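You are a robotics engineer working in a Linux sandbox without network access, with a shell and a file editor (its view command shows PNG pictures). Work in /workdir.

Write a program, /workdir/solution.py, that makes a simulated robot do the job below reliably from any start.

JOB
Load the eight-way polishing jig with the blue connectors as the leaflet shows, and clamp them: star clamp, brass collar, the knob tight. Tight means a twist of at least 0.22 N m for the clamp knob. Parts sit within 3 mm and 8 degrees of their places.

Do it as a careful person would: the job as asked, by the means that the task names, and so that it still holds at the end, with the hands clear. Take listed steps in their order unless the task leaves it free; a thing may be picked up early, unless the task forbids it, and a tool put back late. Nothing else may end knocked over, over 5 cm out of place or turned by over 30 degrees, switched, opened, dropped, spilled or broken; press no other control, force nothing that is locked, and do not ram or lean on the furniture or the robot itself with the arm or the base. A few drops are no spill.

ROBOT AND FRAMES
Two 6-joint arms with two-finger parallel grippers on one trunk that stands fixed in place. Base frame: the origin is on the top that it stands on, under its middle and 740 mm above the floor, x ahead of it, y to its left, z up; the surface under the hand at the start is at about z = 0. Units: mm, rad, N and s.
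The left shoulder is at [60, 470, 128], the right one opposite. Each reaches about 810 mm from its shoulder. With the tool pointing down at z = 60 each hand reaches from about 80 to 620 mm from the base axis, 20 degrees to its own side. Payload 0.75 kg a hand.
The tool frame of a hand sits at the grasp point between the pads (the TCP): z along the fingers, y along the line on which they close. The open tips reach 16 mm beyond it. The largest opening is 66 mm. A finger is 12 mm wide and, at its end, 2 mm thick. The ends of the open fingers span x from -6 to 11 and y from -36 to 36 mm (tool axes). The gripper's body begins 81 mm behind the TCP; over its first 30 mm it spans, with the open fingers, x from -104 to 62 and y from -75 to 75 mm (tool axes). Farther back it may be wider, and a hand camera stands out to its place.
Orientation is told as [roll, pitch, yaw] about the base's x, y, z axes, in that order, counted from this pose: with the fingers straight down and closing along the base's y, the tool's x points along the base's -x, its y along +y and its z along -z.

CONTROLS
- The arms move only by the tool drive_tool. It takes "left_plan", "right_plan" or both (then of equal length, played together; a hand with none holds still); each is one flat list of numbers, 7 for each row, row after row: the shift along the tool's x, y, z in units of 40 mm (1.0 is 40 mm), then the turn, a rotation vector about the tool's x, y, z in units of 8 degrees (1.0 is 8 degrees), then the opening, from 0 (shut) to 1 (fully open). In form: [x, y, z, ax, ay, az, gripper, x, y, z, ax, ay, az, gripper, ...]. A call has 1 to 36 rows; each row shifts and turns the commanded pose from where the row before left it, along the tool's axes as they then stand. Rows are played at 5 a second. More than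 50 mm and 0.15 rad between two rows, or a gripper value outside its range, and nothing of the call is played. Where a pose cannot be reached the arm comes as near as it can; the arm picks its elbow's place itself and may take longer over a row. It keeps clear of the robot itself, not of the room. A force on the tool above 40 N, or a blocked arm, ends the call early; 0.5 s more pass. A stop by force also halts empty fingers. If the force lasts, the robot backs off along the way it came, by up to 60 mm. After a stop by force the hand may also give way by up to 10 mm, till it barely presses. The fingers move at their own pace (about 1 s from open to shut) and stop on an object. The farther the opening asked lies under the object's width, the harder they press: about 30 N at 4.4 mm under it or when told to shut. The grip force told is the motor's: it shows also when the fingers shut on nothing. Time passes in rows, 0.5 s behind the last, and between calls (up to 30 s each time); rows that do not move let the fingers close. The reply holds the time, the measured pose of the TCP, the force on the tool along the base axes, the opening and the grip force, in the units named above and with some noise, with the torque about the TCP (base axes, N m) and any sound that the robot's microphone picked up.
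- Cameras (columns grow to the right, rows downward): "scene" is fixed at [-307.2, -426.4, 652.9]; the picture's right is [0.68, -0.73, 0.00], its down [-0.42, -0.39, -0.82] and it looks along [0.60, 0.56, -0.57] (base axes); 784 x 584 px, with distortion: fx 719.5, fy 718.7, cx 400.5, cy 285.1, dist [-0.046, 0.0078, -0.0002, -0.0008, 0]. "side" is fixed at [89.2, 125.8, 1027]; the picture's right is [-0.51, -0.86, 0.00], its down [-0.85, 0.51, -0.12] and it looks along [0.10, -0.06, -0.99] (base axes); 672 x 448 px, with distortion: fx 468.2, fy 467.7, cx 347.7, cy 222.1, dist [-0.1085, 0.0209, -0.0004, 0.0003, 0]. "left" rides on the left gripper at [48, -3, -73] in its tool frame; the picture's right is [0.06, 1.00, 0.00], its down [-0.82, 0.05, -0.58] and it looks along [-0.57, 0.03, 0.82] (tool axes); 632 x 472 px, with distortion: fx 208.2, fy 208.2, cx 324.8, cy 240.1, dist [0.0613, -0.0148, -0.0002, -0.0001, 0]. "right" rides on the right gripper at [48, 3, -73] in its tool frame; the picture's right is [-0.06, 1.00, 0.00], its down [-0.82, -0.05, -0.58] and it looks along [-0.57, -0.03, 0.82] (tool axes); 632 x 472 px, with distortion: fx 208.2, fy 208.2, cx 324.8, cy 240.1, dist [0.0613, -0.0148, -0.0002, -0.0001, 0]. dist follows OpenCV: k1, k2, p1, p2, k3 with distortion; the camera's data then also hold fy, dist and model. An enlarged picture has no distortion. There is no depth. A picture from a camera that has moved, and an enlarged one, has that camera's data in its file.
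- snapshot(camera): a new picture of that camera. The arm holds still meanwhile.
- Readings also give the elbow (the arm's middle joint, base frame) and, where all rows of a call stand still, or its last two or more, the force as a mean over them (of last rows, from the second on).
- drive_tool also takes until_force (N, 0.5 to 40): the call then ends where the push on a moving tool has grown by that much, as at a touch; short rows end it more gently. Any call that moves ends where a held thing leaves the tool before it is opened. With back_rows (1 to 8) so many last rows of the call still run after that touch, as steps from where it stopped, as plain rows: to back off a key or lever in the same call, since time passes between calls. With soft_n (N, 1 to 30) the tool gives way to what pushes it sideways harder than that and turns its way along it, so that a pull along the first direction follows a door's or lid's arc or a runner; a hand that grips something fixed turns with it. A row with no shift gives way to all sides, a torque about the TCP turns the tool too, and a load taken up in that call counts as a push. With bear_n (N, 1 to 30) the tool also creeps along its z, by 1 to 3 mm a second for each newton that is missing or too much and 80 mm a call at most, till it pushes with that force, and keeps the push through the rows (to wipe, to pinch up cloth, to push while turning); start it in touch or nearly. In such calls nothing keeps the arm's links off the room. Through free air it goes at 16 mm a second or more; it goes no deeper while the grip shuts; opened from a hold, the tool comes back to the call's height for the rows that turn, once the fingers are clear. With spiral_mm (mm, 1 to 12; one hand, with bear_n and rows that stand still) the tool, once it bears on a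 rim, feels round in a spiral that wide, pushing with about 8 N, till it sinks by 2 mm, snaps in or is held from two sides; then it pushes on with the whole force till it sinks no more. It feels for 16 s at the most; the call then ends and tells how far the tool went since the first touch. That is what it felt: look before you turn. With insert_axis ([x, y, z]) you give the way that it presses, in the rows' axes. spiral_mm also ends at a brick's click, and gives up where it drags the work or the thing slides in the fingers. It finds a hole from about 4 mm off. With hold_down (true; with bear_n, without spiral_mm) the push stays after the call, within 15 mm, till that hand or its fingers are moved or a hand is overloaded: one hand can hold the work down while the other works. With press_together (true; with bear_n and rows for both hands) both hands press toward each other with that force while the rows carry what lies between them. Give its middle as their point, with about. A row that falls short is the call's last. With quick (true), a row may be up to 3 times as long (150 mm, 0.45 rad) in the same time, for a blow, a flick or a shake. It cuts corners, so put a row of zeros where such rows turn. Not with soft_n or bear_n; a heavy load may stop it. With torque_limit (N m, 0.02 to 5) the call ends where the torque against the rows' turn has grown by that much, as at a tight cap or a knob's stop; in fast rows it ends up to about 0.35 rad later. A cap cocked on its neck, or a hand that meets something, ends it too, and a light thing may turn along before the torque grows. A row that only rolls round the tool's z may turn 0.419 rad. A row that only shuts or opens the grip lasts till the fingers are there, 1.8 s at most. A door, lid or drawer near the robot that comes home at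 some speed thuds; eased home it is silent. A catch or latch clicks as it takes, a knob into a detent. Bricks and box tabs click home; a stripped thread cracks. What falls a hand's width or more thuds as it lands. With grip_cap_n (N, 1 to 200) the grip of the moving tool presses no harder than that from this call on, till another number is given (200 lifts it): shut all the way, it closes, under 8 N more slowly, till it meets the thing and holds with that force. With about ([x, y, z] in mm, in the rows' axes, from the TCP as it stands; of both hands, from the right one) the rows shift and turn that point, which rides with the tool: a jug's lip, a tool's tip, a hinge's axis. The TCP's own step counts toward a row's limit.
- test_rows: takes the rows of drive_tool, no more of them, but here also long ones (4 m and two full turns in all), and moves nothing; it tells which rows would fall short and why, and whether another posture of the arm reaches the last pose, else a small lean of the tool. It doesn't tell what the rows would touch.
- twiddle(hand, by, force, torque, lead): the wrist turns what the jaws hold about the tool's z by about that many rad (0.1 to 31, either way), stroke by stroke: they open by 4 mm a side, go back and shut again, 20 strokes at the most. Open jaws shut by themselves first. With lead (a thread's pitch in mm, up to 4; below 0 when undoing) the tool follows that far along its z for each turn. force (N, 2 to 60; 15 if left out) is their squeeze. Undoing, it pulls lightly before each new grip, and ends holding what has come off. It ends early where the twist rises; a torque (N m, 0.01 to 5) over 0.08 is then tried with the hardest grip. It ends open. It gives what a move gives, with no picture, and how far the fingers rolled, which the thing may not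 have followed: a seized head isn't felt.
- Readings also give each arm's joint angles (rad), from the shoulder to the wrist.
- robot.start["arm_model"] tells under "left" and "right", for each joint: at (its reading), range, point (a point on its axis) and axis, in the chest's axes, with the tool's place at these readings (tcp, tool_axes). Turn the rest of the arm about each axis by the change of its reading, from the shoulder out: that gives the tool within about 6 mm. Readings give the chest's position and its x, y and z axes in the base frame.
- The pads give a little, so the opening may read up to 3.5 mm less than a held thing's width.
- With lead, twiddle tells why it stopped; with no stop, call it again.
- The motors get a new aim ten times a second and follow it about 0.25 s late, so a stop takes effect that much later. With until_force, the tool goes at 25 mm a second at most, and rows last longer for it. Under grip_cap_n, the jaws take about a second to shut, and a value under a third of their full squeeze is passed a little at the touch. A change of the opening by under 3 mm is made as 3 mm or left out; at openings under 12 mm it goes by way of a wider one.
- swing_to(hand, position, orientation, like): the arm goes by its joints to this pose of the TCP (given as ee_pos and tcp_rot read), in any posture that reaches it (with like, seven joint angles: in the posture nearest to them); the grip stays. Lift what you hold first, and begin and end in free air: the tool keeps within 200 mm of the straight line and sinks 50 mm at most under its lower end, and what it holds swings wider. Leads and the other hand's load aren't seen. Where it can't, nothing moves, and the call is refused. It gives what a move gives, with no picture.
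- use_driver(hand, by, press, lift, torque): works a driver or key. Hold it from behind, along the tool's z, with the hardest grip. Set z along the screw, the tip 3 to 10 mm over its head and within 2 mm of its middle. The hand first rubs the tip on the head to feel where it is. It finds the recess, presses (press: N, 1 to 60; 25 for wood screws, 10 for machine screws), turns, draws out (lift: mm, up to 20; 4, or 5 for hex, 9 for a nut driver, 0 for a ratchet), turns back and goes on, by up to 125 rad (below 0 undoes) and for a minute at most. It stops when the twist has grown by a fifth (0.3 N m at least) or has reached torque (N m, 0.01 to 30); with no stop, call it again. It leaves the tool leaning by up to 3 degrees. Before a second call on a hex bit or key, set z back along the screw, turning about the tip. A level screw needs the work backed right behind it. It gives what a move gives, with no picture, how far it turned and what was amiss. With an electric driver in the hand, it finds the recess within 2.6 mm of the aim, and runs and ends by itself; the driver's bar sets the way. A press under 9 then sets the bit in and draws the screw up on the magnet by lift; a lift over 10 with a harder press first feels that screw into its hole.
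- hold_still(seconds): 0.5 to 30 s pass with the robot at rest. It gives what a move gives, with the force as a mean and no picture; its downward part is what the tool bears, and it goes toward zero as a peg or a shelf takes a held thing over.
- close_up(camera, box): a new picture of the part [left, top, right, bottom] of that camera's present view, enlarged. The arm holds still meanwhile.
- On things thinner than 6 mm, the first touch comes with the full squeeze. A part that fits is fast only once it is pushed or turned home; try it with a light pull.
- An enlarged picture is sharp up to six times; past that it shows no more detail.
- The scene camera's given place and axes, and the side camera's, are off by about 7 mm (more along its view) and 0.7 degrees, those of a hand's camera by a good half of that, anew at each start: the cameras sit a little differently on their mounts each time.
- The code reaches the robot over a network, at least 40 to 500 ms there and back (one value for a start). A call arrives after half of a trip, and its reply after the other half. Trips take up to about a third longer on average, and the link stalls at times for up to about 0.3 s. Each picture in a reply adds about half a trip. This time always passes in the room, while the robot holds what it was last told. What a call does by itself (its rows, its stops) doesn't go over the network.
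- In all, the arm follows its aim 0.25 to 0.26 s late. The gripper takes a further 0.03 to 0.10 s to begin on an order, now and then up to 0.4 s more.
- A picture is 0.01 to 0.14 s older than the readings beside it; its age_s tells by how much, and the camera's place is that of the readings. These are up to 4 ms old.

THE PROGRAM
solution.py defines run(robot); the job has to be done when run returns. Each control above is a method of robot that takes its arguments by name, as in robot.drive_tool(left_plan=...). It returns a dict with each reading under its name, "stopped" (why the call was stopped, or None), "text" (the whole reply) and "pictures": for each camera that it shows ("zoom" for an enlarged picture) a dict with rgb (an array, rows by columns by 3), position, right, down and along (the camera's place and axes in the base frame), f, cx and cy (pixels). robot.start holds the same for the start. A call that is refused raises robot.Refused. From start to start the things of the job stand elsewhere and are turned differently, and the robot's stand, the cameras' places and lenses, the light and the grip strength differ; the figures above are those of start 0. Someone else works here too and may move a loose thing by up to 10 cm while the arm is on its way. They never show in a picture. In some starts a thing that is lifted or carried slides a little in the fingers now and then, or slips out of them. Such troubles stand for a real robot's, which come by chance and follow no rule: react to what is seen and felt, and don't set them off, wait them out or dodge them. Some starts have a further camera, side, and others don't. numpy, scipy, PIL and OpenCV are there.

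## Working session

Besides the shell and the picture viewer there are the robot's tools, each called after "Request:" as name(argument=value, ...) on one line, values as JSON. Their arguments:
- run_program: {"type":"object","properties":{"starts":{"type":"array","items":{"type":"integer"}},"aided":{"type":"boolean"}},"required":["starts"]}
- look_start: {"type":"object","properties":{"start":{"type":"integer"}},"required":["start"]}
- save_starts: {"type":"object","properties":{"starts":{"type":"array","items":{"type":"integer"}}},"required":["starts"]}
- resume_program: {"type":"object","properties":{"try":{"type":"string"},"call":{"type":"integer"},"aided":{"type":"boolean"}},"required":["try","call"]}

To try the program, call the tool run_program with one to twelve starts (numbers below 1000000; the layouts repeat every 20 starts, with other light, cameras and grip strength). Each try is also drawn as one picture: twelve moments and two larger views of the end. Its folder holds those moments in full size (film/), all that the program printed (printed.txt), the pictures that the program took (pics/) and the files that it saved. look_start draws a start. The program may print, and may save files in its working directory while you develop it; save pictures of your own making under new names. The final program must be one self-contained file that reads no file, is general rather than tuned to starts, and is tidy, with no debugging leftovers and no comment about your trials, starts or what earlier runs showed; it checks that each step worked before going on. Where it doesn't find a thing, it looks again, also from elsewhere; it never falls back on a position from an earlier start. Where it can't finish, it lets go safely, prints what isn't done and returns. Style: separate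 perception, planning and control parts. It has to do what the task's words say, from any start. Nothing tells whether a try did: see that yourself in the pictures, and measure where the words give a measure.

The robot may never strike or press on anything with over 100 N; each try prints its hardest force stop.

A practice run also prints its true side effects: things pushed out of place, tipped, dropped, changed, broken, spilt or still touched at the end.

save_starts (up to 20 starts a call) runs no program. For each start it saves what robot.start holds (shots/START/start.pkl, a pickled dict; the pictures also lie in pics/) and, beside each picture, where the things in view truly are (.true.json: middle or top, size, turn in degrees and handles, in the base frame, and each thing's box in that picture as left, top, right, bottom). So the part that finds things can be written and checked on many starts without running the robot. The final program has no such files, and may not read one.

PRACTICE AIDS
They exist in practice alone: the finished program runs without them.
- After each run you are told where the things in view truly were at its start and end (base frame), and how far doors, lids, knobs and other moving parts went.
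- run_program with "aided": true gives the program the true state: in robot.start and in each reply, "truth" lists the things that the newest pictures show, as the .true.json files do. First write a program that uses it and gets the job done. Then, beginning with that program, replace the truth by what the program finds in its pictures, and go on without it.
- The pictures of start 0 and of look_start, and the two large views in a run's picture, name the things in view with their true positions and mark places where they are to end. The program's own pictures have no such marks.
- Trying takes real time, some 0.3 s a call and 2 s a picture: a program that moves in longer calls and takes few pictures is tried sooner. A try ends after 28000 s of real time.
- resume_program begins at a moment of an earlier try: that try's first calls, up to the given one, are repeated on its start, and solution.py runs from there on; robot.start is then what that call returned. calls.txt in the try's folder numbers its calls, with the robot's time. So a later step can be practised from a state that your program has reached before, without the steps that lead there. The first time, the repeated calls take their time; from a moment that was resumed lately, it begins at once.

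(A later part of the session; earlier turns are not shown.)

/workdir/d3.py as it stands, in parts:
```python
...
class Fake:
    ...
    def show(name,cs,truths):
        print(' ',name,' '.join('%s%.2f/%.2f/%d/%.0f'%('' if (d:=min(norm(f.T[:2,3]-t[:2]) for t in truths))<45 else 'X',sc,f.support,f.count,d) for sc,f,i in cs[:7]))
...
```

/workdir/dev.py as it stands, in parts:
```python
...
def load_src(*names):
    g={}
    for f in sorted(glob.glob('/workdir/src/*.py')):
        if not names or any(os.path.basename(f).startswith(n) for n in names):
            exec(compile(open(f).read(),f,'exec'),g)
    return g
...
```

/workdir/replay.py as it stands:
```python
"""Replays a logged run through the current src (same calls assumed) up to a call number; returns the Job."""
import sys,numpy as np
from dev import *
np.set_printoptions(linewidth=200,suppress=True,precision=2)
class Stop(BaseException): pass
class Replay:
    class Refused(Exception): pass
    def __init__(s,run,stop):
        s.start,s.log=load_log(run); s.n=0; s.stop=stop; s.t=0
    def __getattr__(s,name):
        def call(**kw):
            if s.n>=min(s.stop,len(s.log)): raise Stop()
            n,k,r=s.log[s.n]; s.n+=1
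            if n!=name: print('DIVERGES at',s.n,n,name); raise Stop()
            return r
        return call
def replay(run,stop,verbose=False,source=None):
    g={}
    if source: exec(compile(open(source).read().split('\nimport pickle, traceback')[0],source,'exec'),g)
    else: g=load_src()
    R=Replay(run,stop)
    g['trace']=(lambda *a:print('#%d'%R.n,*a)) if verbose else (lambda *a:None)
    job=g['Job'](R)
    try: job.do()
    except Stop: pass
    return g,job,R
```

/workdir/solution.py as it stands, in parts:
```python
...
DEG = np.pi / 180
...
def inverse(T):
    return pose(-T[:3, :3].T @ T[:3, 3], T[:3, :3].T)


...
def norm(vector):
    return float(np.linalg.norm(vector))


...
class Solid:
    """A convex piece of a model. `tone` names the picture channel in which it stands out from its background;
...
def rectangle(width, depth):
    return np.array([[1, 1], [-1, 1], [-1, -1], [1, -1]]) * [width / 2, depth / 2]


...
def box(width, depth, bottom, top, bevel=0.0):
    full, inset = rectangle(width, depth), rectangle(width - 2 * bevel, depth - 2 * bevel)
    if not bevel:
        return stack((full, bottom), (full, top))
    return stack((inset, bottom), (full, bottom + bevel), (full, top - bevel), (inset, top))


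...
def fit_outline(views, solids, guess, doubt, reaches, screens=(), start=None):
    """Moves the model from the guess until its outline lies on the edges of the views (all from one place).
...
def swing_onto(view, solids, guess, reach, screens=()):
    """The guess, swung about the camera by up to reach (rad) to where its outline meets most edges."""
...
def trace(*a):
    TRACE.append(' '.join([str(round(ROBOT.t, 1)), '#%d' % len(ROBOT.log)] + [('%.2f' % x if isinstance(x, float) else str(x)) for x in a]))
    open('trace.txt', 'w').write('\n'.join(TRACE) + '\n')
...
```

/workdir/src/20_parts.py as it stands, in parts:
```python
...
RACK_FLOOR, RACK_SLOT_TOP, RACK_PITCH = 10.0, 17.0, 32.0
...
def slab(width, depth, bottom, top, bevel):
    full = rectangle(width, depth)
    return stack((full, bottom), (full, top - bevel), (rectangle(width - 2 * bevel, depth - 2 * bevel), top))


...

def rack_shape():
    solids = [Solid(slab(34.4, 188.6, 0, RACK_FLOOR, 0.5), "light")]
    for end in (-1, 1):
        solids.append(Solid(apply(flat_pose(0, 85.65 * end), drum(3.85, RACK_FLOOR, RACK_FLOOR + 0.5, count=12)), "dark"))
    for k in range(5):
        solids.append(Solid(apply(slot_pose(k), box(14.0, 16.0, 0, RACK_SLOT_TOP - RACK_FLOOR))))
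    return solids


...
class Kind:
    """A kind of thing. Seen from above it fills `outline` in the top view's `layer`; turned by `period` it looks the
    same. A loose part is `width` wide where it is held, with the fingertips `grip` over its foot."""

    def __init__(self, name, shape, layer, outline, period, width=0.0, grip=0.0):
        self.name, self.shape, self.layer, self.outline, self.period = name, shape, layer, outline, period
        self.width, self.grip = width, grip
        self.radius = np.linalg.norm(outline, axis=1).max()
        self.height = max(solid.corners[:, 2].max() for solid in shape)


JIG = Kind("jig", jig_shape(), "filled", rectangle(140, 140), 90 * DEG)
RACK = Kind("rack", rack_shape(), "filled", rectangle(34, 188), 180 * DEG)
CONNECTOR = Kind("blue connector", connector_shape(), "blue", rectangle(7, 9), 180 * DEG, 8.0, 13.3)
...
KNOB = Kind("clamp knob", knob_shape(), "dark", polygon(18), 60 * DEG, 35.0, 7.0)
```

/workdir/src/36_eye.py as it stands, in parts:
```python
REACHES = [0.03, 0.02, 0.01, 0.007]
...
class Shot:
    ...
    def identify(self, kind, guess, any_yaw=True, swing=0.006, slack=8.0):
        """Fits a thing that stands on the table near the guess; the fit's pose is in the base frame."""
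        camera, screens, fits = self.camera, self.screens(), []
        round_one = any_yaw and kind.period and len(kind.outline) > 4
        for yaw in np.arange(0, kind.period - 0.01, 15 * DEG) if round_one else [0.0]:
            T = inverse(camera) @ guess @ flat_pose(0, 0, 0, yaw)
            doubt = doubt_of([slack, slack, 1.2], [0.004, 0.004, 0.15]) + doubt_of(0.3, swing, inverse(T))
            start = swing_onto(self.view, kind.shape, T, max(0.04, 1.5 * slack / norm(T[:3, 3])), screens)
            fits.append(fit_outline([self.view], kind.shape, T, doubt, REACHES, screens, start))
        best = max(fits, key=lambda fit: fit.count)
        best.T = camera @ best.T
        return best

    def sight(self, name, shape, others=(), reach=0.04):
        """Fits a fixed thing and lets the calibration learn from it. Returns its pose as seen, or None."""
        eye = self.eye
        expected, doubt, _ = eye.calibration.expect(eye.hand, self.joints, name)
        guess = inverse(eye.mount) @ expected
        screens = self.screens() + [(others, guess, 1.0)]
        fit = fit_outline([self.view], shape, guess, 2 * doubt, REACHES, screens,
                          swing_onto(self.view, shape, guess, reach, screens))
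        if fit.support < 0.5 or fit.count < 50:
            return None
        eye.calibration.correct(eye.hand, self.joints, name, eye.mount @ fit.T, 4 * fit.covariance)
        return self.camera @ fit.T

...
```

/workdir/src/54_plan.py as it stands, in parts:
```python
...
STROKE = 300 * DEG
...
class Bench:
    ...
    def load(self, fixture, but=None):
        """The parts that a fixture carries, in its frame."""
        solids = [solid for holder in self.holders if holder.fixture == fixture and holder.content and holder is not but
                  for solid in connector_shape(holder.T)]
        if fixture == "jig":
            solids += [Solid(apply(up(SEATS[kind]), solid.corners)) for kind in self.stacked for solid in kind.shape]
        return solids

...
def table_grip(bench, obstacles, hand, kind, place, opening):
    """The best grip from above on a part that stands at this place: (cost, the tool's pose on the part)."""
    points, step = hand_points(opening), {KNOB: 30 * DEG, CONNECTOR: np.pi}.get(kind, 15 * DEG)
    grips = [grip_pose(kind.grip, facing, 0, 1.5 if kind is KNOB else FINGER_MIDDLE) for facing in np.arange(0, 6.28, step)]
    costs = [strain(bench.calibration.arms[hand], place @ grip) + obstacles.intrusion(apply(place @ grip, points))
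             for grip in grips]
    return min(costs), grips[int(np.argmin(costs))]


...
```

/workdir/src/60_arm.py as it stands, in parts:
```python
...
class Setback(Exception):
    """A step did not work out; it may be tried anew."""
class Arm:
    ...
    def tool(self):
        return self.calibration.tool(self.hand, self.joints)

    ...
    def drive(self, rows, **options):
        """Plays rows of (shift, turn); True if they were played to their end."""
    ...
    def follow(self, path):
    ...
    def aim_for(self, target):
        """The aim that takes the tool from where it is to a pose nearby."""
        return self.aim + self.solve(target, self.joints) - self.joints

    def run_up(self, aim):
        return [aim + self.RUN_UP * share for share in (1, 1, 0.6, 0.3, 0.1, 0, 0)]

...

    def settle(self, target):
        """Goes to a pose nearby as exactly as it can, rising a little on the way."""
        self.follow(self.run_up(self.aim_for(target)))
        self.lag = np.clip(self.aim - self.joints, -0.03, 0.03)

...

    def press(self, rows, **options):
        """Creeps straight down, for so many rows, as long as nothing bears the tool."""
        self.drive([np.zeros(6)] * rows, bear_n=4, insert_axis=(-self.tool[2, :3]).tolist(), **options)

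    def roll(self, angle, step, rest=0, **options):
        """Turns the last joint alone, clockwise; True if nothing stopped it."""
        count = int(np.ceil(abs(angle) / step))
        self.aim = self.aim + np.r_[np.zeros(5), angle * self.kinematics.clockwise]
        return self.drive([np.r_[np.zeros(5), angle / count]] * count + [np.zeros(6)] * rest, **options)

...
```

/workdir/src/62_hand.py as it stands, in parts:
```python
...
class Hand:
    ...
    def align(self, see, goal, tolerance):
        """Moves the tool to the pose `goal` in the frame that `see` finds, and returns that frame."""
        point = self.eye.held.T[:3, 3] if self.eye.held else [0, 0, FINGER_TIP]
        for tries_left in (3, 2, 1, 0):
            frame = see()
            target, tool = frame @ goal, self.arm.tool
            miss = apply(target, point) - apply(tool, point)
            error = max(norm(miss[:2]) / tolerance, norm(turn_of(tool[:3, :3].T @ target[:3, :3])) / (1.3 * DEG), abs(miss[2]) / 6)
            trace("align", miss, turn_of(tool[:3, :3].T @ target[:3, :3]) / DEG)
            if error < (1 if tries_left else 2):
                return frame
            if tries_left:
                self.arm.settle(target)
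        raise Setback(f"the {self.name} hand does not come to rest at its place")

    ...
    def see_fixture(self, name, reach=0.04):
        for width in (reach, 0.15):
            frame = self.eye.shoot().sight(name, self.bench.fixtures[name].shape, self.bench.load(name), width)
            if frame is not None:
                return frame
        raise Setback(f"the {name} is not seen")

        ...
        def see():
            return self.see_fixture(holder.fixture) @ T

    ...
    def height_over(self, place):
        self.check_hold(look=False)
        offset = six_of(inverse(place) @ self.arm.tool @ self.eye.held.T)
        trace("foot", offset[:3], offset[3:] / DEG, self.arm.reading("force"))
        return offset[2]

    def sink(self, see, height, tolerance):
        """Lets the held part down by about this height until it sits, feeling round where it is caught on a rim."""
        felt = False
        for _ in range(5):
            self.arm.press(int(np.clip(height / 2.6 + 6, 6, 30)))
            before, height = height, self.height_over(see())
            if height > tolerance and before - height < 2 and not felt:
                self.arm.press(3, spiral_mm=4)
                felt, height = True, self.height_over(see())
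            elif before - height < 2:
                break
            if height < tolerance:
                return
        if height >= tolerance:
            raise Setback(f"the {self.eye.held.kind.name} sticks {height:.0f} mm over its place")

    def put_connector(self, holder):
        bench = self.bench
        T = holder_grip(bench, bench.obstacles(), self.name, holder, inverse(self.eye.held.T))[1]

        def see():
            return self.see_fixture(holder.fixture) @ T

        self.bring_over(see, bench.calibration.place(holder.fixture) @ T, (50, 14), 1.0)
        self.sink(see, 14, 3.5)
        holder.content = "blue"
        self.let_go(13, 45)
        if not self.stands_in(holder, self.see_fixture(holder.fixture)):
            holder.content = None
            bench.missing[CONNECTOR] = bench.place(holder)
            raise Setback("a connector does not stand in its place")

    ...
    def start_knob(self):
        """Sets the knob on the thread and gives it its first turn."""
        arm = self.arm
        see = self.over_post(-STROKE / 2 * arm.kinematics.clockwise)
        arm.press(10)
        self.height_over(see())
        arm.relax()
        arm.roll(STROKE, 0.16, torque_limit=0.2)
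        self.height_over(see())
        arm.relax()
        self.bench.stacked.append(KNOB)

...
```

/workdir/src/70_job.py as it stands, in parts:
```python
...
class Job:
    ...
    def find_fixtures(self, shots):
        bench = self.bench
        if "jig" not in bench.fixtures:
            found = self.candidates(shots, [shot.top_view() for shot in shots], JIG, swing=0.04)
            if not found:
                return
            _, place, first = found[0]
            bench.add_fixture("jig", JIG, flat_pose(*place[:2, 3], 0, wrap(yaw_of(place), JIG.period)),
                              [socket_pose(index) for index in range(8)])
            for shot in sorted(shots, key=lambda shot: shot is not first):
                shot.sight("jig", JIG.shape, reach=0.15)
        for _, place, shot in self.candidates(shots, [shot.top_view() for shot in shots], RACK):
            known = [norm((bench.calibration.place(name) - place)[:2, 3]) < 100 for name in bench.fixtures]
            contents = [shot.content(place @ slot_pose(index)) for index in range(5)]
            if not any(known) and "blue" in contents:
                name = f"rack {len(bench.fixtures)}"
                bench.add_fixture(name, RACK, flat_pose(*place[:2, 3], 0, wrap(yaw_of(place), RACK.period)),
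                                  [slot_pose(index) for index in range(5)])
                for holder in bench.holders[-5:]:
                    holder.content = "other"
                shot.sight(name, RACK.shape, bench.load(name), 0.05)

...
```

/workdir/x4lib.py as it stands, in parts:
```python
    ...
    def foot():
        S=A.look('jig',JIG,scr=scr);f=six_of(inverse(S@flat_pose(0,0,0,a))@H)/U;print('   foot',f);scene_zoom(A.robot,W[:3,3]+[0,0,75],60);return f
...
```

View /tmp/m.png

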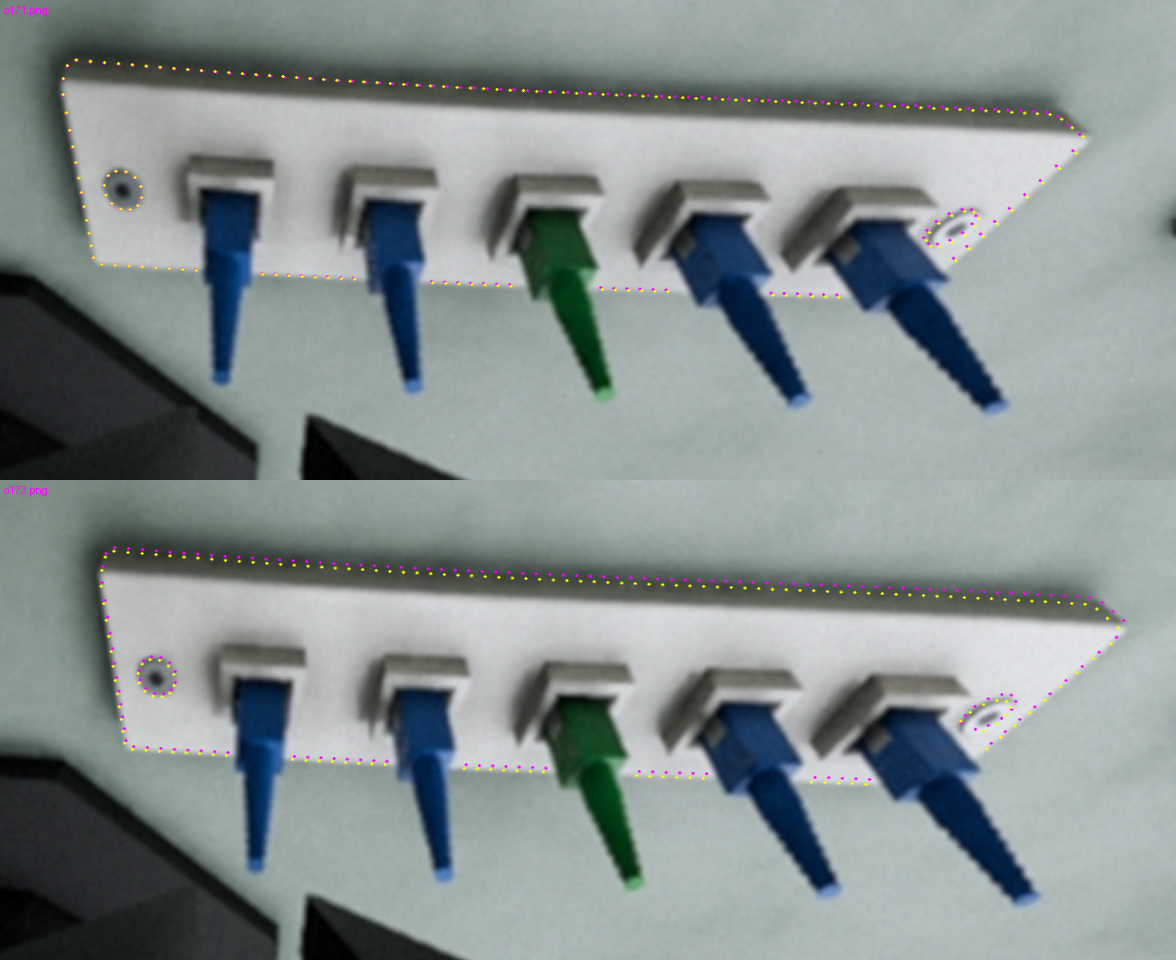

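View /tmp/o0.png

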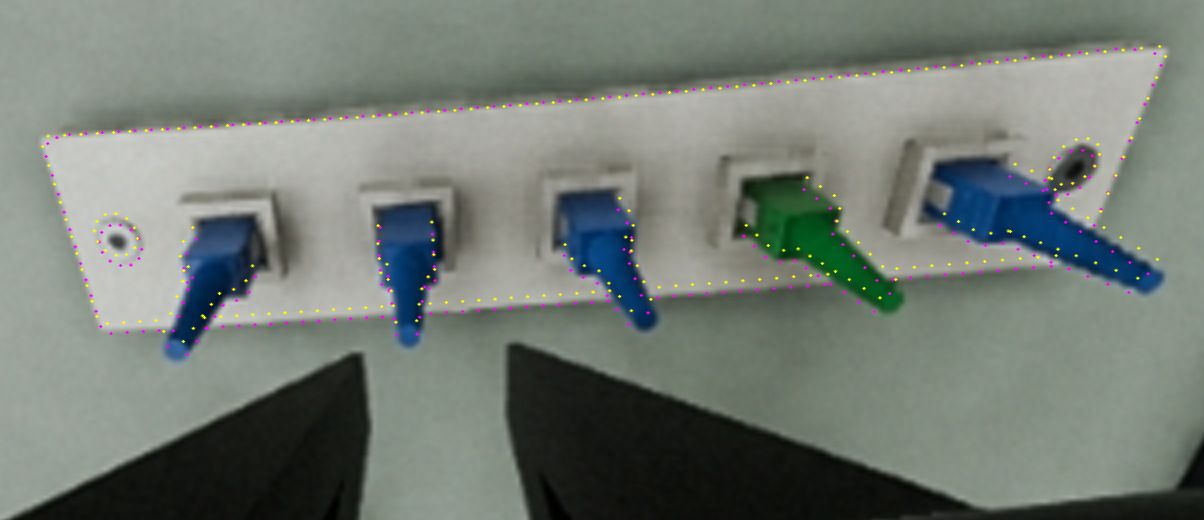

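```bash
cd /workdir && python3 - <<'EOF'
def sub(path,*pairs):
    p='/workdir/src/'+path; s=open(p).read()
    for a,b in zip(pairs[::2],pairs[1::2]):
        assert s.count(a)==1,(path,a,s.count(a)); s=s.replace(a,b)
    open(p,'w').write(s)
import inspect
open('/workdir/ed.py','w').write('''def sub(path,*pairs):
    p='/workdir/src/'+path; s=open(p).read()
    for a,b in zip(pairs[::2],pairs[1::2]):
        assert s.count(a)==1,(path,a,s.count(a)); s=s.replace(a,b)
    open(p,'w').write(s)
def between(path,a,b,new):
    p='/workdir/src/'+path; s=open(p).read()
    i=s.index(a); j=len(s) if b is None else s.index(b,i)
    open(p,'w').write(s[:i]+new+s[j:])
''')
sub('20_parts.py','''def rack_shape():
    solids = [Solid(slab(34.4, 188.6, 0, RACK_FLOOR, 0.5), "light")]
''','''def rack_shape(shaded=False):
    """With its sides in the shade, only the rack's top stands out."""
    solids = [Solid(slab(34.4, 188.6, 0, RACK_FLOOR, 0.5), "light")]
    if shaded:
        solids = [Solid(box(34, 188.2, RACK_FLOOR - 0.4, RACK_FLOOR), "light"), Solid(box(33.8, 188, 0, RACK_FLOOR - 0.4))]
''','''    same. A loose part is `width` wide where it is held, with the fingertips `grip` over its foot."""

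    def __init__(self, name, shape, layer, outline, period, width=0.0, grip=0.0):
''','''    same. A loose part is `width` wide where it is held, with the fingertips `grip` over its foot. `looks` are its
    shape and other ways in which it may show."""

    def __init__(self, name, shape, layer, outline, period, width=0.0, grip=0.0, looks=()):
''','''        self.width, self.grip = width, grip
''','''        self.width, self.grip, self.looks = width, grip, [shape, *looks]
''','''rectangle(34, 188), 180 * DEG)''','''rectangle(34, 188), 180 * DEG, looks=[rack_shape(shaded=True)])''')
sub('36_eye.py','''            start = swing_onto(self.view, kind.shape, T, max(0.04, 1.5 * slack / norm(T[:3, 3])), screens)
            fits.append(fit_outline([self.view], kind.shape, T, doubt, REACHES, screens, start))
''','''            for shape in kind.looks:
                start = swing_onto(self.view, shape, T, max(0.04, 1.5 * slack / norm(T[:3, 3])), screens)
                fits.append(fit_outline([self.view], shape, T, doubt, REACHES, screens, start))
''','def sight(self, name, shape,','def sight(self, name, kind,',
'''        fit = fit_outline([self.view], shape, guess, 2 * doubt, REACHES, screens,
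                          swing_onto(self.view, shape, guess, reach, screens))
        if fit.support < 0.5 or fit.count < 50:
''','''        fit = max((fit_outline([self.view], shape, guess, 2 * doubt, REACHES, screens,
                               swing_onto(self.view, shape, guess, reach, screens)) for shape in kind.looks),
                  key=lambda fit: fit.count)
        trace("sight", name, fit.support, fit.count, (inverse(guess) @ fit.T)[:3, 3])
        if fit.support < 0.45 or fit.count < 50:
''')
sub('70_job.py','shot.sight("jig", JIG.shape,','shot.sight("jig", JIG,','shot.sight(name, RACK.shape,','shot.sight(name, RACK,')
sub('62_hand.py','self.bench.fixtures[name].shape, self.bench.load(name), width','self.bench.fixtures[name], self.bench.load(name), width',
'''        for tries_left in (3, 2, 1, 0):
''','''        for tries, allowed in enumerate((1, 1, 1, 1.2, 1.5, 2, 2.5), 1):
''','''            if error < (1 if tries_left else 2):
                return frame
            if tries_left:
                self.arm.settle(target)
''','''            if error < allowed:
                return frame
            self.arm.settle(target, 1 / min(tries, 3))
''')
sub('60_arm.py','''    def settle(self, target):
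        """Goes to a pose nearby as exactly as it can, rising a little on the way."""
        self.follow(self.run_up(self.aim_for(target)))
''','''    def settle(self, target, share=1.0):
        """Corrects the aim by a share of the way to a pose nearby, and comes down to it anew."""
        self.follow(self.run_up(self.aim + share * (self.aim_for(target) - self.aim)))
''','''    def press(self, rows, **options):
        """Creeps straight down, for so many rows, as long as nothing bears the tool."""
        self.drive([np.zeros(6)] * rows, bear_n=4,''','''    def press(self, rows, force=4, **options):
        """Creeps straight down, for so many rows, till the tool bears on something with this force."""
        self.drive([np.zeros(6)] * rows, bear_n=force,''')
import ed
ed.between('62_hand.py','    def sink(self','    def put_connector','''    def sink(self, see, height, tolerance):
        """Lets the held part down by about this height until it sits. Where it is caught, the hand presses a little
        harder, and then feels round."""
        remedies = [{"force": 8}, {"spiral_mm": 4}]
        stuck = False
        while height > tolerance:
            if not stuck:
                self.arm.press(int(np.clip(height / 2.6 + 6, 6, 30)))
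            elif remedies:
                self.arm.press(4, **remedies.pop(0))
            else:
                raise Setback(f"the {self.eye.held.kind.name} sticks {height:.0f} mm over its place")
            before, height = height, self.height_over(see())
            stuck = before - height < 2

''')
sub('54_plan.py','1.5 if kind is KNOB else','0.5 if kind is KNOB else')
sub('62_hand.py','arm.roll(STROKE, 0.16, torque_limit=0.2)','arm.roll(STROKE, 0.12, torque_limit=0.2)')
EOF
sh build.sh
```

```text
1682 solution.py
```

Request:
run_program(starts=[3,1,4,6,7,8,9,10,11,12], aided=true)

```text
start 3: the program ran to its end; ended at 757 s after 446 calls; force stops 0; side effects: pj knob is still touched; picture: runs/022_start3/film.png
truly, at the start (base frame, mm): unpolished connector middle [190.0, 379.0, 36.0], turned -90.0 degrees; unpolished connector middle [190.0, 347.0, 36.0], turned -90.0 degrees; unpolished connector middle [190.0, 283.0, 36.0], turned -90.0 degrees; unpolished connector middle [190.0, 251.0, 36.0], turned -90.0 degrees; unpolished connector middle [190.0, -51.0, 36.0], turned -90.0 degrees; unpolished connector middle [190.0, -115.0, 36.0], turned -90.0 degrees; unpolished connector middle [190.0, -147.0, 36.0], turned -90.0 degrees; unpolished connector middle [190.0, -179.0, 36.0], turned -90.0 degrees; star clamp middle [315.0, 236.0, 17.0], turned -152.0 degrees; brass collar middle [63.0, -189.0, 6.0], turned -80.0 degrees; clamp knob middle [347.0, -131.0, 10.0], turned 103.0 degrees; unpolished connector middle [190.0, -83.0, 36.0], turned -90.0 degrees; eight-way polishing jig middle [255.0, 100.0, 56.0], turned -90.0 degrees; leaflet middle [551.0, 86.0, 133.0], turned -91.0 degrees; unpolished connector middle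 [190.0, 315.0, 36.0], turned -90.0 degrees; scrap tray middle [260.0, -360.0, 18.0], turned -90.0 degrees
truly, at the end (base frame, mm): unpolished connector middle [281.0, 126.0, 48.0], turned -44.0 degrees; unpolished connector middle [255.0, 136.0, 48.0], turned 0.0 degrees; unpolished connector middle [219.0, 100.0, 48.0], turned -90.0 degrees; unpolished connector middle [291.0, 101.0, 48.0], turned 90.0 degrees; unpolished connector middle [230.0, 75.0, 48.0], turned -45.0 degrees; unpolished connector middle [255.0, 65.0, 48.0], turned 1.0 degrees; unpolished connector middle [280.0, 75.0, 48.0], turned 46.0 degrees; star clamp middle [255.0, 100.0, 63.0], turned 180.0 degrees; brass collar middle [255.0, 100.0, 86.0], turned -34.0 degrees; clamp knob middle [271.0, 473.0, 202.0], turned -151.0 degrees; brass thumb nut middle [255.0, -500.0, 53.0], turned -90.0 degrees; guide pulley middle [255.0, -542.0, 23.0], turned -90.0 degrees; bridge bar middle [255.0, -600.0, 41.0], turned -90.0 degrees; capstan roller middle [255.0, -600.0, 23.0], turned -90.0 degrees; guide head plate middle [255.0, -600.0, 27.0], turned -90.0 degrees; scrap tray middle [260.0, -360.0, 18.0], turned -90.0 degrees
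692 Trying again: plan must be a list of 7 to 252 entries
704 Trying again: plan must be a list of 7 to 252 entries
718 Trying again: plan must be a list of 7 to 252 entries
734 Trying again: plan must be a list of 7 to 252 entries
746 Trying again: plan must be a list of 7 to 252 entries
749 Not done: a step failed again and again

start 1: the program ran to its end; ended at 663 s after 402 calls; force stops 0; side effects: none; picture: runs/022_start1/film.png
truly, at the start (base frame, mm): unpolished connector middle [190.0, 279.0, 36.0], turned -90.0 degrees; unpolished connector middle [190.0, 247.0, 36.0], turned -90.0 degrees; unpolished connector middle [190.0, 183.0, 36.0], turned -90.0 degrees; unpolished connector middle [190.0, 151.0, 36.0], turned -90.0 degrees; unpolished connector middle [190.0, -151.0, 36.0], turned -90.0 degrees; unpolished connector middle [190.0, -215.0, 36.0], turned -90.0 degrees; unpolished connector middle [190.0, -247.0, 36.0], turned -90.0 degrees; unpolished connector middle [190.0, -279.0, 36.0], turned -90.0 degrees; star clamp middle [44.0, 319.0, 17.0], turned 122.0 degrees; brass collar middle [263.0, -235.0, 6.0], turned -140.0 degrees; clamp knob middle [309.0, -172.0, 10.0], turned -51.0 degrees; leaflet middle [538.0, -72.0, 133.0], turned -96.0 degrees; eight-way polishing jig middle [255.0, 0.0, 56.0], turned -90.0 degrees; unpolished connector middle [190.0, -183.0, 36.0], turned -90.0 degrees; unpolished connector middle [190.0, 215.0, 36.0], turned -90.0 degrees
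truly, at the end (base frame, mm): unpolished connector middle [281.0, 26.0, 48.0], turned 135.0 degrees; unpolished connector middle [255.0, 37.0, 48.0], turned 180.0 degrees; unpolished connector middle [219.0, 1.0, 48.0], turned 90.0 degrees; unpolished connector middle [230.0, 26.0, 48.0], turned -136.0 degrees; unpolished connector middle [230.0, -25.0, 48.0], turned -45.0 degrees; unpolished connector middle [256.0, -35.0, 48.0], turned 0.0 degrees; unpolished connector middle [281.0, -25.0, 48.0], turned 46.0 degrees; unpolished connector middle [291.0, 1.0, 48.0], turned 90.0 degrees; star clamp middle [44.0, 319.0, 17.0], turned 122.0 degrees; brass collar middle [263.0, -235.0, 6.0], turned -140.0 degrees; clamp knob middle [309.0, -172.0, 10.0], turned -51.0 degrees; brass thumb nut middle [255.0, -600.0, 53.0], turned -90.0 degrees; scrap tray middle [260.0, -460.0, 18.0], turned -90.0 degrees; guide pulley middle [255.0, -642.0, 23.0], turned -90.0 degrees; bridge bar middle [255.0, -700.0, 41.0], turned -90.0 degrees; capstan roller middle [255.0, -700.0, 23.0], turned -90.0 degrees
559 Trying again: the left hand does not come to rest at its place
582 Trying again: the left hand does not come to rest at its place
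605 Trying again: the left hand does not come to rest at its place
629 Trying again: the left hand does not come to rest at its place
652 Trying again: the left hand does not come to rest at its place
656 Not done: a step failed again and again

start 4: the program ran to its end; ended at 903 s after 445 calls; force stops 0; side effects: pj knob is still touched; picture: runs/022_start4/film.png
truly, at the start (base frame, mm): unpolished connector middle [190.0, 379.0, 36.0], turned -90.0 degrees; unpolished connector middle [190.0, 347.0, 36.0], turned -90.0 degrees; unpolished connector middle [190.0, 283.0, 36.0], turned -90.0 degrees; unpolished connector middle [190.0, 251.0, 36.0], turned -90.0 degrees; unpolished connector middle [190.0, -51.0, 36.0], turned -90.0 degrees; unpolished connector middle [190.0, -115.0, 36.0], turned -90.0 degrees; unpolished connector middle [190.0, -147.0, 36.0], turned -90.0 degrees; unpolished connector middle [190.0, -179.0, 36.0], turned -90.0 degrees; star clamp middle [275.0, 268.0, 17.0], turned -153.0 degrees; brass collar middle [390.0, 264.0, 6.0], turned 69.0 degrees; clamp knob middle [281.0, -144.0, 10.0], turned -17.0 degrees; brass thumb nut middle [255.0, -500.0, 53.0], turned -90.0 degrees; leaflet middle [519.0, -600.0, 133.0], turned -90.0 degrees; guide pulley middle [255.0, -542.0, 23.0], turned -90.0 degrees; bridge bar middle [255.0, -600.0, 41.0], turned -90.0 degrees; scrap tray middle [260.0, -360.0, 18.0], turned -90.0 degrees
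truly, at the end (base frame, mm): unpolished connector middle [291.0, 101.0, 48.0], turned -90.0 degrees; unpolished connector middle [255.0, 136.0, 48.0], turned 1.0 degrees; unpolished connector middle [280.0, 126.0, 48.0], turned 136.0 degrees; unpolished connector middle [229.0, 125.0, 48.0], turned -135.0 degrees; unpolished connector middle [219.0, 100.0, 48.0], turned -88.0 degrees; unpolished connector middle [229.0, 75.0, 48.0], turned -44.0 degrees; unpolished connector middle [255.0, 64.0, 48.0], turned 0.0 degrees; unpolished connector middle [281.0, 75.0, 48.0], turned 46.0 degrees; star clamp middle [254.0, 100.0, 63.0], turned -180.0 degrees; brass collar middle [254.0, 101.0, 86.0], turned -180.0 degrees; clamp knob middle [265.0, 480.0, 199.0], turned 119.0 degrees; brass thumb nut middle [255.0, -500.0, 53.0], turned -90.0 degrees; guide pulley middle [255.0, -542.0, 23.0], turned -90.0 degrees; bridge bar middle [255.0, -600.0, 41.0], turned -90.0 degrees; capstan roller middle [255.0, -600.0, 23.0], turned -90.0 degrees; scrap tray middle [260.0, -360.0, 18.0], turned -90.0 degrees
812 Trying again: plan must be a list of 7 to 252 entries
839 Trying again: plan must be a list of 7 to 252 entries
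854 Trying again: plan must be a list of 7 to 252 entries
872 Trying again: plan must be a list of 7 to 252 entries
890 Trying again: plan must be a list of 7 to 252 entries
894 Not done: a step failed again and again

start 6: the program ran to its end; ended at 844 s after 435 calls; force stops 0; side effects: pj knob is still touched; picture: runs/022_start6/film.png
truly, at the start (base frame, mm): unpolished connector middle [240.0, 429.0, 36.0], turned -90.0 degrees; unpolished connector middle [240.0, 397.0, 36.0], turned -90.0 degrees; unpolished connector middle [240.0, 333.0, 36.0], turned -90.0 degrees; unpolished connector middle [240.0, 301.0, 36.0], turned -90.0 degrees; unpolished connector middle [240.0, -1.0, 36.0], turned -90.0 degrees; unpolished connector middle [240.0, -65.0, 36.0], turned -90.0 degrees; unpolished connector middle [240.0, -97.0, 36.0], turned -90.0 degrees; unpolished connector middle [240.0, -129.0, 36.0], turned -90.0 degrees; star clamp middle [72.0, 196.0, 17.0], turned -42.0 degrees; brass collar middle [112.0, -129.0, 6.0], turned 76.0 degrees; clamp knob middle [170.0, 74.0, 10.0], turned 160.0 degrees; brass thumb nut middle [305.0, -450.0, 53.0], turned -90.0 degrees; bridge bar middle [305.0, -550.0, 41.0], turned -90.0 degrees; guide pulley middle [305.0, -492.0, 23.0], turned -90.0 degrees; capstan roller middle [305.0, -550.0, 23.0], turned -90.0 degrees; leaflet middle [569.0, -550.0, 133.0], turned -90.0 degrees
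truly, at the end (base frame, mm): unpolished connector middle [340.0, 151.0, 48.0], turned 90.0 degrees; unpolished connector middle [304.0, 186.0, 48.0], turned 180.0 degrees; unpolished connector middle [330.0, 176.0, 48.0], turned 134.0 degrees; unpolished connector middle [279.0, 176.0, 48.0], turned -136.0 degrees; unpolished connector middle [330.0, 125.0, 48.0], turned -135.0 degrees; unpolished connector middle [269.0, 151.0, 48.0], turned -90.0 degrees; unpolished connector middle [279.0, 125.0, 48.0], turned -45.0 degrees; unpolished connector middle [304.0, 115.0, 48.0], turned 0.0 degrees; star clamp middle [305.0, 151.0, 63.0], turned -90.0 degrees; brass collar middle [305.0, 151.0, 86.0], turned 157.0 degrees; clamp knob middle [263.0, 477.0, 204.0], turned -106.0 degrees; brass thumb nut middle [305.0, -450.0, 53.0], turned -90.0 degrees; bridge bar middle [305.0, -550.0, 41.0], turned -90.0 degrees; guide pulley middle [305.0, -492.0, 23.0], turned -90.0 degrees; capstan roller middle [305.0, -550.0, 23.0], turned -90.0 degrees; unpolished connector middle [240.0, 365.0, 36.0], turned -90.0 degrees
762 Trying again: plan must be a list of 7 to 252 entries
779 Trying again: plan must be a list of 7 to 252 entries
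797 Trying again: plan must be a list of 7 to 252 entries
814 Trying again: plan must be a list of 7 to 252 entries
831 Trying again: plan must be a list of 7 to 252 entries
836 Not done: a step failed again and again

start 7: the program ran to its end; ended at 862 s after 450 calls; force stops 0; side effects: pj knob is still touched; picture: runs/022_start7/film.png
truly, at the start (base frame, mm): unpolished connector middle [240.0, 329.0, 36.0], turned -90.0 degrees; unpolished connector middle [240.0, 297.0, 36.0], turned -90.0 degrees; unpolished connector middle [240.0, 233.0, 36.0], turned -90.0 degrees; unpolished connector middle [240.0, 201.0, 36.0], turned -90.0 degrees; unpolished connector middle [240.0, -101.0, 36.0], turned -90.0 degrees; unpolished connector middle [240.0, -165.0, 36.0], turned -90.0 degrees; unpolished connector middle [240.0, -197.0, 36.0], turned -90.0 degrees; unpolished connector middle [240.0, -229.0, 36.0], turned -90.0 degrees; star clamp middle [341.0, 292.0, 17.0], turned 173.0 degrees; brass collar middle [350.0, -155.0, 6.0], turned -94.0 degrees; clamp knob middle [165.0, -99.0, 10.0], turned 18.0 degrees; unpolished connector middle [240.0, -133.0, 36.0], turned -90.0 degrees; eight-way polishing jig middle [305.0, 50.0, 56.0], turned -90.0 degrees; unpolished connector middle [240.0, 265.0, 36.0], turned -90.0 degrees; leaflet middle [535.0, 146.0, 133.0], turned -83.0 degrees; scrap tray middle [310.0, -410.0, 18.0], turned -90.0 degrees
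truly, at the end (base frame, mm): unpolished connector middle [341.0, 51.0, 48.0], turned 90.0 degrees; unpolished connector middle [331.0, 76.0, 48.0], turned -45.0 degrees; unpolished connector middle [305.0, 87.0, 48.0], turned -180.0 degrees; unpolished connector middle [280.0, 76.0, 48.0], turned -135.0 degrees; unpolished connector middle [269.0, 50.0, 48.0], turned -90.0 degrees; unpolished connector middle [331.0, 25.0, 48.0], turned 45.0 degrees; unpolished connector middle [279.0, 26.0, 48.0], turned -45.0 degrees; unpolished connector middle [305.0, 15.0, 48.0], turned 0.0 degrees; star clamp middle [305.0, 51.0, 63.0], turned 180.0 degrees; brass collar middle [305.0, 51.0, 86.0], turned -36.0 degrees; clamp knob middle [260.0, 478.0, 203.0], turned 104.0 degrees; brass thumb nut middle [305.0, -550.0, 53.0], turned -90.0 degrees; scrap tray middle [310.0, -410.0, 18.0], turned -90.0 degrees; guide pulley middle [305.0, -592.0, 23.0], turned -90.0 degrees; bridge bar middle [305.0, -650.0, 41.0], turned -90.0 degrees; capstan roller middle [305.0, -650.0, 23.0], turned -90.0 degrees
767 Trying again: plan must be a list of 7 to 252 entries
784 Trying again: plan must be a list of 7 to 252 entries
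810 Trying again: plan must be a list of 7 to 252 entries
827 Trying again: plan must be a list of 7 to 252 entries
850 Trying again: plan must be a list of 7 to 252 entries
854 Not done: a step failed again and again

start 8: the program ran to its end; ended at 761 s after 400 calls; force stops 0; side effects: pj knob is still touched; picture: runs/022_start8/film.png
truly, at the start (base frame, mm): unpolished connector middle [240.0, 329.0, 36.0], turned -90.0 degrees; unpolished connector middle [240.0, 297.0, 36.0], turned -90.0 degrees; unpolished connector middle [240.0, 233.0, 36.0], turned -90.0 degrees; unpolished connector middle [240.0, 201.0, 36.0], turned -90.0 degrees; unpolished connector middle [240.0, -101.0, 36.0], turned -90.0 degrees; unpolished connector middle [240.0, -165.0, 36.0], turned -90.0 degrees; unpolished connector middle [240.0, -197.0, 36.0], turned -90.0 degrees; unpolished connector middle [240.0, -229.0, 36.0], turned -90.0 degrees; star clamp middle [118.0, 237.0, 17.0], turned -164.0 degrees; brass collar middle [330.0, -211.0, 6.0], turned 138.0 degrees; clamp knob middle [166.0, 80.0, 10.0], turned 171.0 degrees; eight-way polishing jig middle [305.0, 50.0, 56.0], turned -90.0 degrees; unpolished connector middle [240.0, -133.0, 36.0], turned -90.0 degrees; unpolished connector middle [240.0, 265.0, 36.0], turned -90.0 degrees; leaflet middle [577.0, 12.0, 133.0], turned -102.0 degrees
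truly, at the end (base frame, mm): unpolished connector middle [341.0, 51.0, 48.0], turned 90.0 degrees; unpolished connector middle [331.0, 76.0, 48.0], turned 135.0 degrees; unpolished connector middle [305.0, 86.0, 48.0], turned 180.0 degrees; unpolished connector middle [279.0, 76.0, 48.0], turned -136.0 degrees; unpolished connector middle [269.0, 51.0, 48.0], turned -91.0 degrees; unpolished connector middle [330.0, 25.0, 48.0], turned 45.0 degrees; unpolished connector middle [279.0, 25.0, 48.0], turned -45.0 degrees; unpolished connector middle [305.0, 15.0, 48.0], turned 0.0 degrees; star clamp middle [305.0, 51.0, 63.0], turned -136.0 degrees; brass collar middle [305.0, 51.0, 86.0], turned -161.0 degrees; clamp knob middle [267.0, 477.0, 204.0], turned -131.0 degrees; brass thumb nut middle [305.0, -550.0, 53.0], turned -90.0 degrees; scrap tray middle [310.0, -410.0, 18.0], turned -90.0 degrees; guide pulley middle [305.0, -592.0, 23.0], turned -90.0 degrees; bridge bar middle [305.0, -650.0, 41.0], turned -90.0 degrees; capstan roller middle [305.0, -650.0, 23.0], turned -90.0 degrees
663 Trying again: the clamp knob is no longer where it was
677 Trying again: the clamp knob is no longer where it was
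690 Trying again: the clamp knob is no longer where it was
703 Trying again: the clamp knob is no longer where it was
748 Trying again: plan must be a list of 7 to 252 entries
753 Not done: a step failed again and again

start 9: the program ran to its end; ended at 642 s after 401 calls; force stops 0; side effects: pj knob is still touched; picture: runs/022_start9/film.png
truly, at the start (base frame, mm): unpolished connector middle [240.0, 429.0, 36.0], turned -90.0 degrees; unpolished connector middle [240.0, 397.0, 36.0], turned -90.0 degrees; unpolished connector middle [240.0, 333.0, 36.0], turned -90.0 degrees; unpolished connector middle [240.0, 301.0, 36.0], turned -90.0 degrees; unpolished connector middle [240.0, -1.0, 36.0], turned -90.0 degrees; unpolished connector middle [240.0, -65.0, 36.0], turned -90.0 degrees; unpolished connector middle [240.0, -97.0, 36.0], turned -90.0 degrees; unpolished connector middle [240.0, -129.0, 36.0], turned -90.0 degrees; star clamp middle [342.0, 455.0, 17.0], turned -9.0 degrees; brass collar middle [151.0, 133.0, 6.0], turned 10.0 degrees; clamp knob middle [113.0, 16.0, 10.0], turned -23.0 degrees; brass thumb nut middle [305.0, -450.0, 53.0], turned -90.0 degrees; bridge bar middle [305.0, -550.0, 41.0], turned -90.0 degrees; guide pulley middle [305.0, -492.0, 23.0], turned -90.0 degrees; capstan roller middle [305.0, -550.0, 23.0], turned -90.0 degrees; leaflet middle [569.0, -550.0, 133.0], turned -90.0 degrees
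truly, at the end (base frame, mm): unpolished connector middle [305.0, 186.0, 48.0], turned 180.0 degrees; unpolished connector middle [279.0, 176.0, 48.0], turned -135.0 degrees; unpolished connector middle [340.0, 150.0, 48.0], turned 89.0 degrees; unpolished connector middle [330.0, 125.0, 48.0], turned -135.0 degrees; unpolished connector middle [268.0, 151.0, 48.0], turned -90.0 degrees; unpolished connector middle [330.0, 176.0, 48.0], turned 135.0 degrees; unpolished connector middle [279.0, 125.0, 48.0], turned -45.0 degrees; unpolished connector middle [305.0, 115.0, 48.0], turned 1.0 degrees; star clamp middle [304.0, 150.0, 63.0], turned -45.0 degrees; brass collar middle [304.0, 151.0, 86.0], turned 50.0 degrees; clamp knob middle [261.0, 480.0, 202.0], turned -26.0 degrees; brass thumb nut middle [305.0, -450.0, 53.0], turned -90.0 degrees; bridge bar middle [305.0, -550.0, 41.0], turned -90.0 degrees; guide pulley middle [305.0, -492.0, 23.0], turned -90.0 degrees; capstan roller middle [305.0, -550.0, 23.0], turned -90.0 degrees; unpolished connector middle [240.0, 365.0, 36.0], turned -90.0 degrees
579 Trying again: plan must be a list of 7 to 252 entries
594 Trying again: plan must be a list of 7 to 252 entries
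607 Trying again: plan must be a list of 7 to 252 entries
618 Trying again: plan must be a list of 7 to 252 entries
632 Trying again: plan must be a list of 7 to 252 entries
635 Not done: a step failed again and again

start 10: the program ran to its end; ended at 796 s after 481 calls; force stops 1, the hardest at 40 N; side effects: pj jig was pushed out of place; pj knob is still touched; picture: runs/022_start10/film.png
truly, at the start (base frame, mm): unpolished connector middle [240.0, 279.0, 36.0], turned -90.0 degrees; unpolished connector middle [240.0, 247.0, 36.0], turned -90.0 degrees; unpolished connector middle [240.0, 183.0, 36.0], turned -90.0 degrees; unpolished connector middle [240.0, 151.0, 36.0], turned -90.0 degrees; unpolished connector middle [240.0, -151.0, 36.0], turned -90.0 degrees; unpolished connector middle [240.0, -215.0, 36.0], turned -90.0 degrees; unpolished connector middle [240.0, -247.0, 36.0], turned -90.0 degrees; unpolished connector middle [240.0, -279.0, 36.0], turned -90.0 degrees; star clamp middle [84.0, 140.0, 17.0], turned 174.0 degrees; brass collar middle [315.0, -97.0, 6.0], turned -153.0 degrees; clamp knob middle [401.0, -157.0, 10.0], turned -161.0 degrees; unpolished connector middle [240.0, -183.0, 36.0], turned -90.0 degrees; unpolished connector middle [240.0, 215.0, 36.0], turned -90.0 degrees; eight-way polishing jig middle [305.0, 0.0, 56.0], turned -90.0 degrees; leaflet middle [596.0, 112.0, 133.0], turned -97.0 degrees; scrap tray middle [310.0, -460.0, 18.0], turned -90.0 degrees
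truly, at the end (base frame, mm): unpolished connector middle [322.0, -65.0, 57.0], turned 69.0 degrees; unpolished connector middle [321.0, -37.0, 57.0], turned 114.0 degrees; unpolished connector middle [301.0, -18.0, 57.0], turned 158.0 degrees; unpolished connector middle [274.0, -18.0, 57.0], turned -156.0 degrees; unpolished connector middle [255.0, -38.0, 57.0], turned -112.0 degrees; unpolished connector middle [255.0, -66.0, 57.0], turned -65.0 degrees; unpolished connector middle [275.0, -85.0, 57.0], turned 159.0 degrees; unpolished connector middle [302.0, -84.0, 57.0], turned 23.0 degrees; star clamp middle [288.0, -51.0, 72.0], turned 114.0 degrees; brass collar middle [288.0, -51.0, 95.0], turned -26.0 degrees; clamp knob middle [269.0, -485.0, 201.0], turned 139.0 degrees; brass thumb nut middle [305.0, -600.0, 53.0], turned -90.0 degrees; scrap tray middle [310.0, -460.0, 18.0], turned -90.0 degrees; guide pulley middle [305.0, -642.0, 23.0], turned -90.0 degrees; bridge bar middle [305.0, -700.0, 41.0], turned -90.0 degrees; capstan roller middle [305.0, -700.0, 23.0], turned -90.0 degrees
224 Trying again: the blue connector sticks 4 mm over its place
263 Trying again: the blue connector sticks 4 mm over its place
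298 Trying again: the blue connector sticks 4 mm over its place
725 Trying again: plan must be a list of 7 to 252 entries
741 Trying again: plan must be a list of 7 to 252 entries
765 Trying again: plan must be a list of 7 to 252 entries
779 Trying again: plan must be a list of 7 to 252 entries
785 Trying again: the right arm was stopped in row 7 (right hand): the force on the tool passed its limit at 40 N (the readings are from after the stop); the commanded pose is now the measured one
788 Not done: a step failed again and again

start 11: the program ran to its end; ended at 859 s after 494 calls; force stops 0; side effects: pj knob is still touched; picture: runs/022_start11/film.png
truly, at the start (base frame, mm): unpolished connector middle [240.0, 279.0, 36.0], turned -90.0 degrees; unpolished connector middle [240.0, 247.0, 36.0], turned -90.0 degrees; unpolished connector middle [240.0, 183.0, 36.0], turned -90.0 degrees; unpolished connector middle [240.0, 151.0, 36.0], turned -90.0 degrees; unpolished connector middle [240.0, -151.0, 36.0], turned -90.0 degrees; unpolished connector middle [240.0, -215.0, 36.0], turned -90.0 degrees; unpolished connector middle [240.0, -247.0, 36.0], turned -90.0 degrees; unpolished connector middle [240.0, -279.0, 36.0], turned -90.0 degrees; star clamp middle [128.0, 235.0, 17.0], turned 54.0 degrees; brass collar middle [418.0, 23.0, 6.0], turned -42.0 degrees; clamp knob middle [353.0, 107.0, 10.0], turned -43.0 degrees; eight-way polishing jig middle [305.0, 0.0, 56.0], turned -90.0 degrees; unpolished connector middle [240.0, -183.0, 36.0], turned -90.0 degrees; unpolished connector middle [240.0, 215.0, 36.0], turned -90.0 degrees; leaflet middle [595.0, 8.0, 133.0], turned -100.0 degrees
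truly, at the end (base frame, mm): unpolished connector middle [340.0, 1.0, 48.0], turned -90.0 degrees; unpolished connector middle [330.0, 26.0, 48.0], turned -45.0 degrees; unpolished connector middle [305.0, 36.0, 48.0], turned 180.0 degrees; unpolished connector middle [279.0, 26.0, 48.0], turned -136.0 degrees; unpolished connector middle [269.0, 1.0, 48.0], turned -90.0 degrees; unpolished connector middle [279.0, -25.0, 48.0], turned -47.0 degrees; unpolished connector middle [304.0, -35.0, 48.0], turned 180.0 degrees; unpolished connector middle [330.0, -25.0, 48.0], turned 45.0 degrees; star clamp middle [305.0, 1.0, 63.0], turned 89.0 degrees; brass collar middle [304.0, 1.0, 86.0], turned 150.0 degrees; clamp knob middle [263.0, 481.0, 202.0], turned -127.0 degrees; brass thumb nut middle [305.0, -600.0, 53.0], turned -90.0 degrees; scrap tray middle [310.0, -460.0, 18.0], turned -90.0 degrees; guide pulley middle [305.0, -642.0, 23.0], turned -90.0 degrees; bridge bar middle [305.0, -700.0, 41.0], turned -90.0 degrees; capstan roller middle [305.0, -700.0, 23.0], turned -90.0 degrees
246 Trying again: the blue connector sticks 4 mm over its place
293 Trying again: the blue connector sticks 4 mm over its place
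488 Trying again: the blue connector sticks 4 mm over its place
767 Trying again: plan must be a list of 7 to 252 entries
791 Trying again: plan must be a list of 7 to 252 entries
812 Trying again: plan must be a list of 7 to 252 entries
835 Trying again: plan must be a list of 7 to 252 entries
847 Trying again: plan must be a list of 7 to 252 entries
852 Not done: a step failed again and again

start 12: the program ran to its end; ended at 905 s after 457 calls; force stops 0; side effects: none; picture: runs/022_start12/film.png
truly, at the start (base frame, mm): unpolished connector middle [190.0, 279.0, 36.0], turned -90.0 degrees; unpolished connector middle [190.0, 247.0, 36.0], turned -90.0 degrees; unpolished connector middle [190.0, 183.0, 36.0], turned -90.0 degrees; unpolished connector middle [190.0, 151.0, 36.0], turned -90.0 degrees; unpolished connector middle [190.0, -151.0, 36.0], turned -90.0 degrees; unpolished connector middle [190.0, -215.0, 36.0], turned -90.0 degrees; unpolished connector middle [190.0, -247.0, 36.0], turned -90.0 degrees; unpolished connector middle [190.0, -279.0, 36.0], turned -90.0 degrees; star clamp middle [310.0, 268.0, 17.0], turned 127.0 degrees; brass collar middle [137.0, 67.0, 6.0], turned 46.0 degrees; clamp knob middle [119.0, -346.0, 10.0], turned 179.0 degrees; unpolished connector middle [190.0, 215.0, 36.0], turned -90.0 degrees; leaflet middle [503.0, -40.0, 133.0], turned -86.0 degrees; eight-way polishing jig middle [255.0, 0.0, 56.0], turned -90.0 degrees; unpolished connector middle [190.0, -183.0, 36.0], turned -90.0 degrees; scrap tray middle [260.0, -460.0, 18.0], turned -90.0 degrees
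truly, at the end (base frame, mm): unpolished connector middle [281.0, 25.0, 48.0], turned 136.0 degrees; unpolished connector middle [230.0, 26.0, 48.0], turned -135.0 degrees; unpolished connector middle [256.0, 36.0, 48.0], turned 179.0 degrees; unpolished connector middle [219.0, 0.0, 48.0], turned -91.0 degrees; unpolished connector middle [230.0, -25.0, 48.0], turned -46.0 degrees; unpolished connector middle [255.0, -36.0, 48.0], turned -1.0 degrees; unpolished connector middle [281.0, -26.0, 48.0], turned 44.0 degrees; unpolished connector middle [291.0, -1.0, 48.0], turned 90.0 degrees; star clamp middle [256.0, 0.0, 63.0], turned 90.0 degrees; brass collar middle [255.0, 0.0, 86.0], turned -53.0 degrees; clamp knob middle [119.0, -346.0, 10.0], turned 179.0 degrees; brass thumb nut middle [255.0, -600.0, 53.0], turned -90.0 degrees; scrap tray middle [260.0, -460.0, 18.0], turned -90.0 degrees; guide pulley middle [255.0, -642.0, 23.0], turned -90.0 degrees; bridge bar middle [255.0, -700.0, 41.0], turned -90.0 degrees; capstan roller middle [255.0, -700.0, 23.0], turned -90.0 degrees
649 Trying again: the left arm was stopped in row 7 (left hand): the held thing left the tool; the commanded pose is now the measured one
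660 Trying again: the brass collar is not in the left hand
695 Trying again: the brass collar is no longer where it was
771 Trying again: the right hand does not come to rest at its place
794 Trying again: the clamp knob is not in the right hand
834 Trying again: the clamp knob is not in the right hand
874 Trying again: the right hand does not come to rest at its place
897 Trying again: the clamp knob is not in the right hand
901 Not done: a step failed again and again
```

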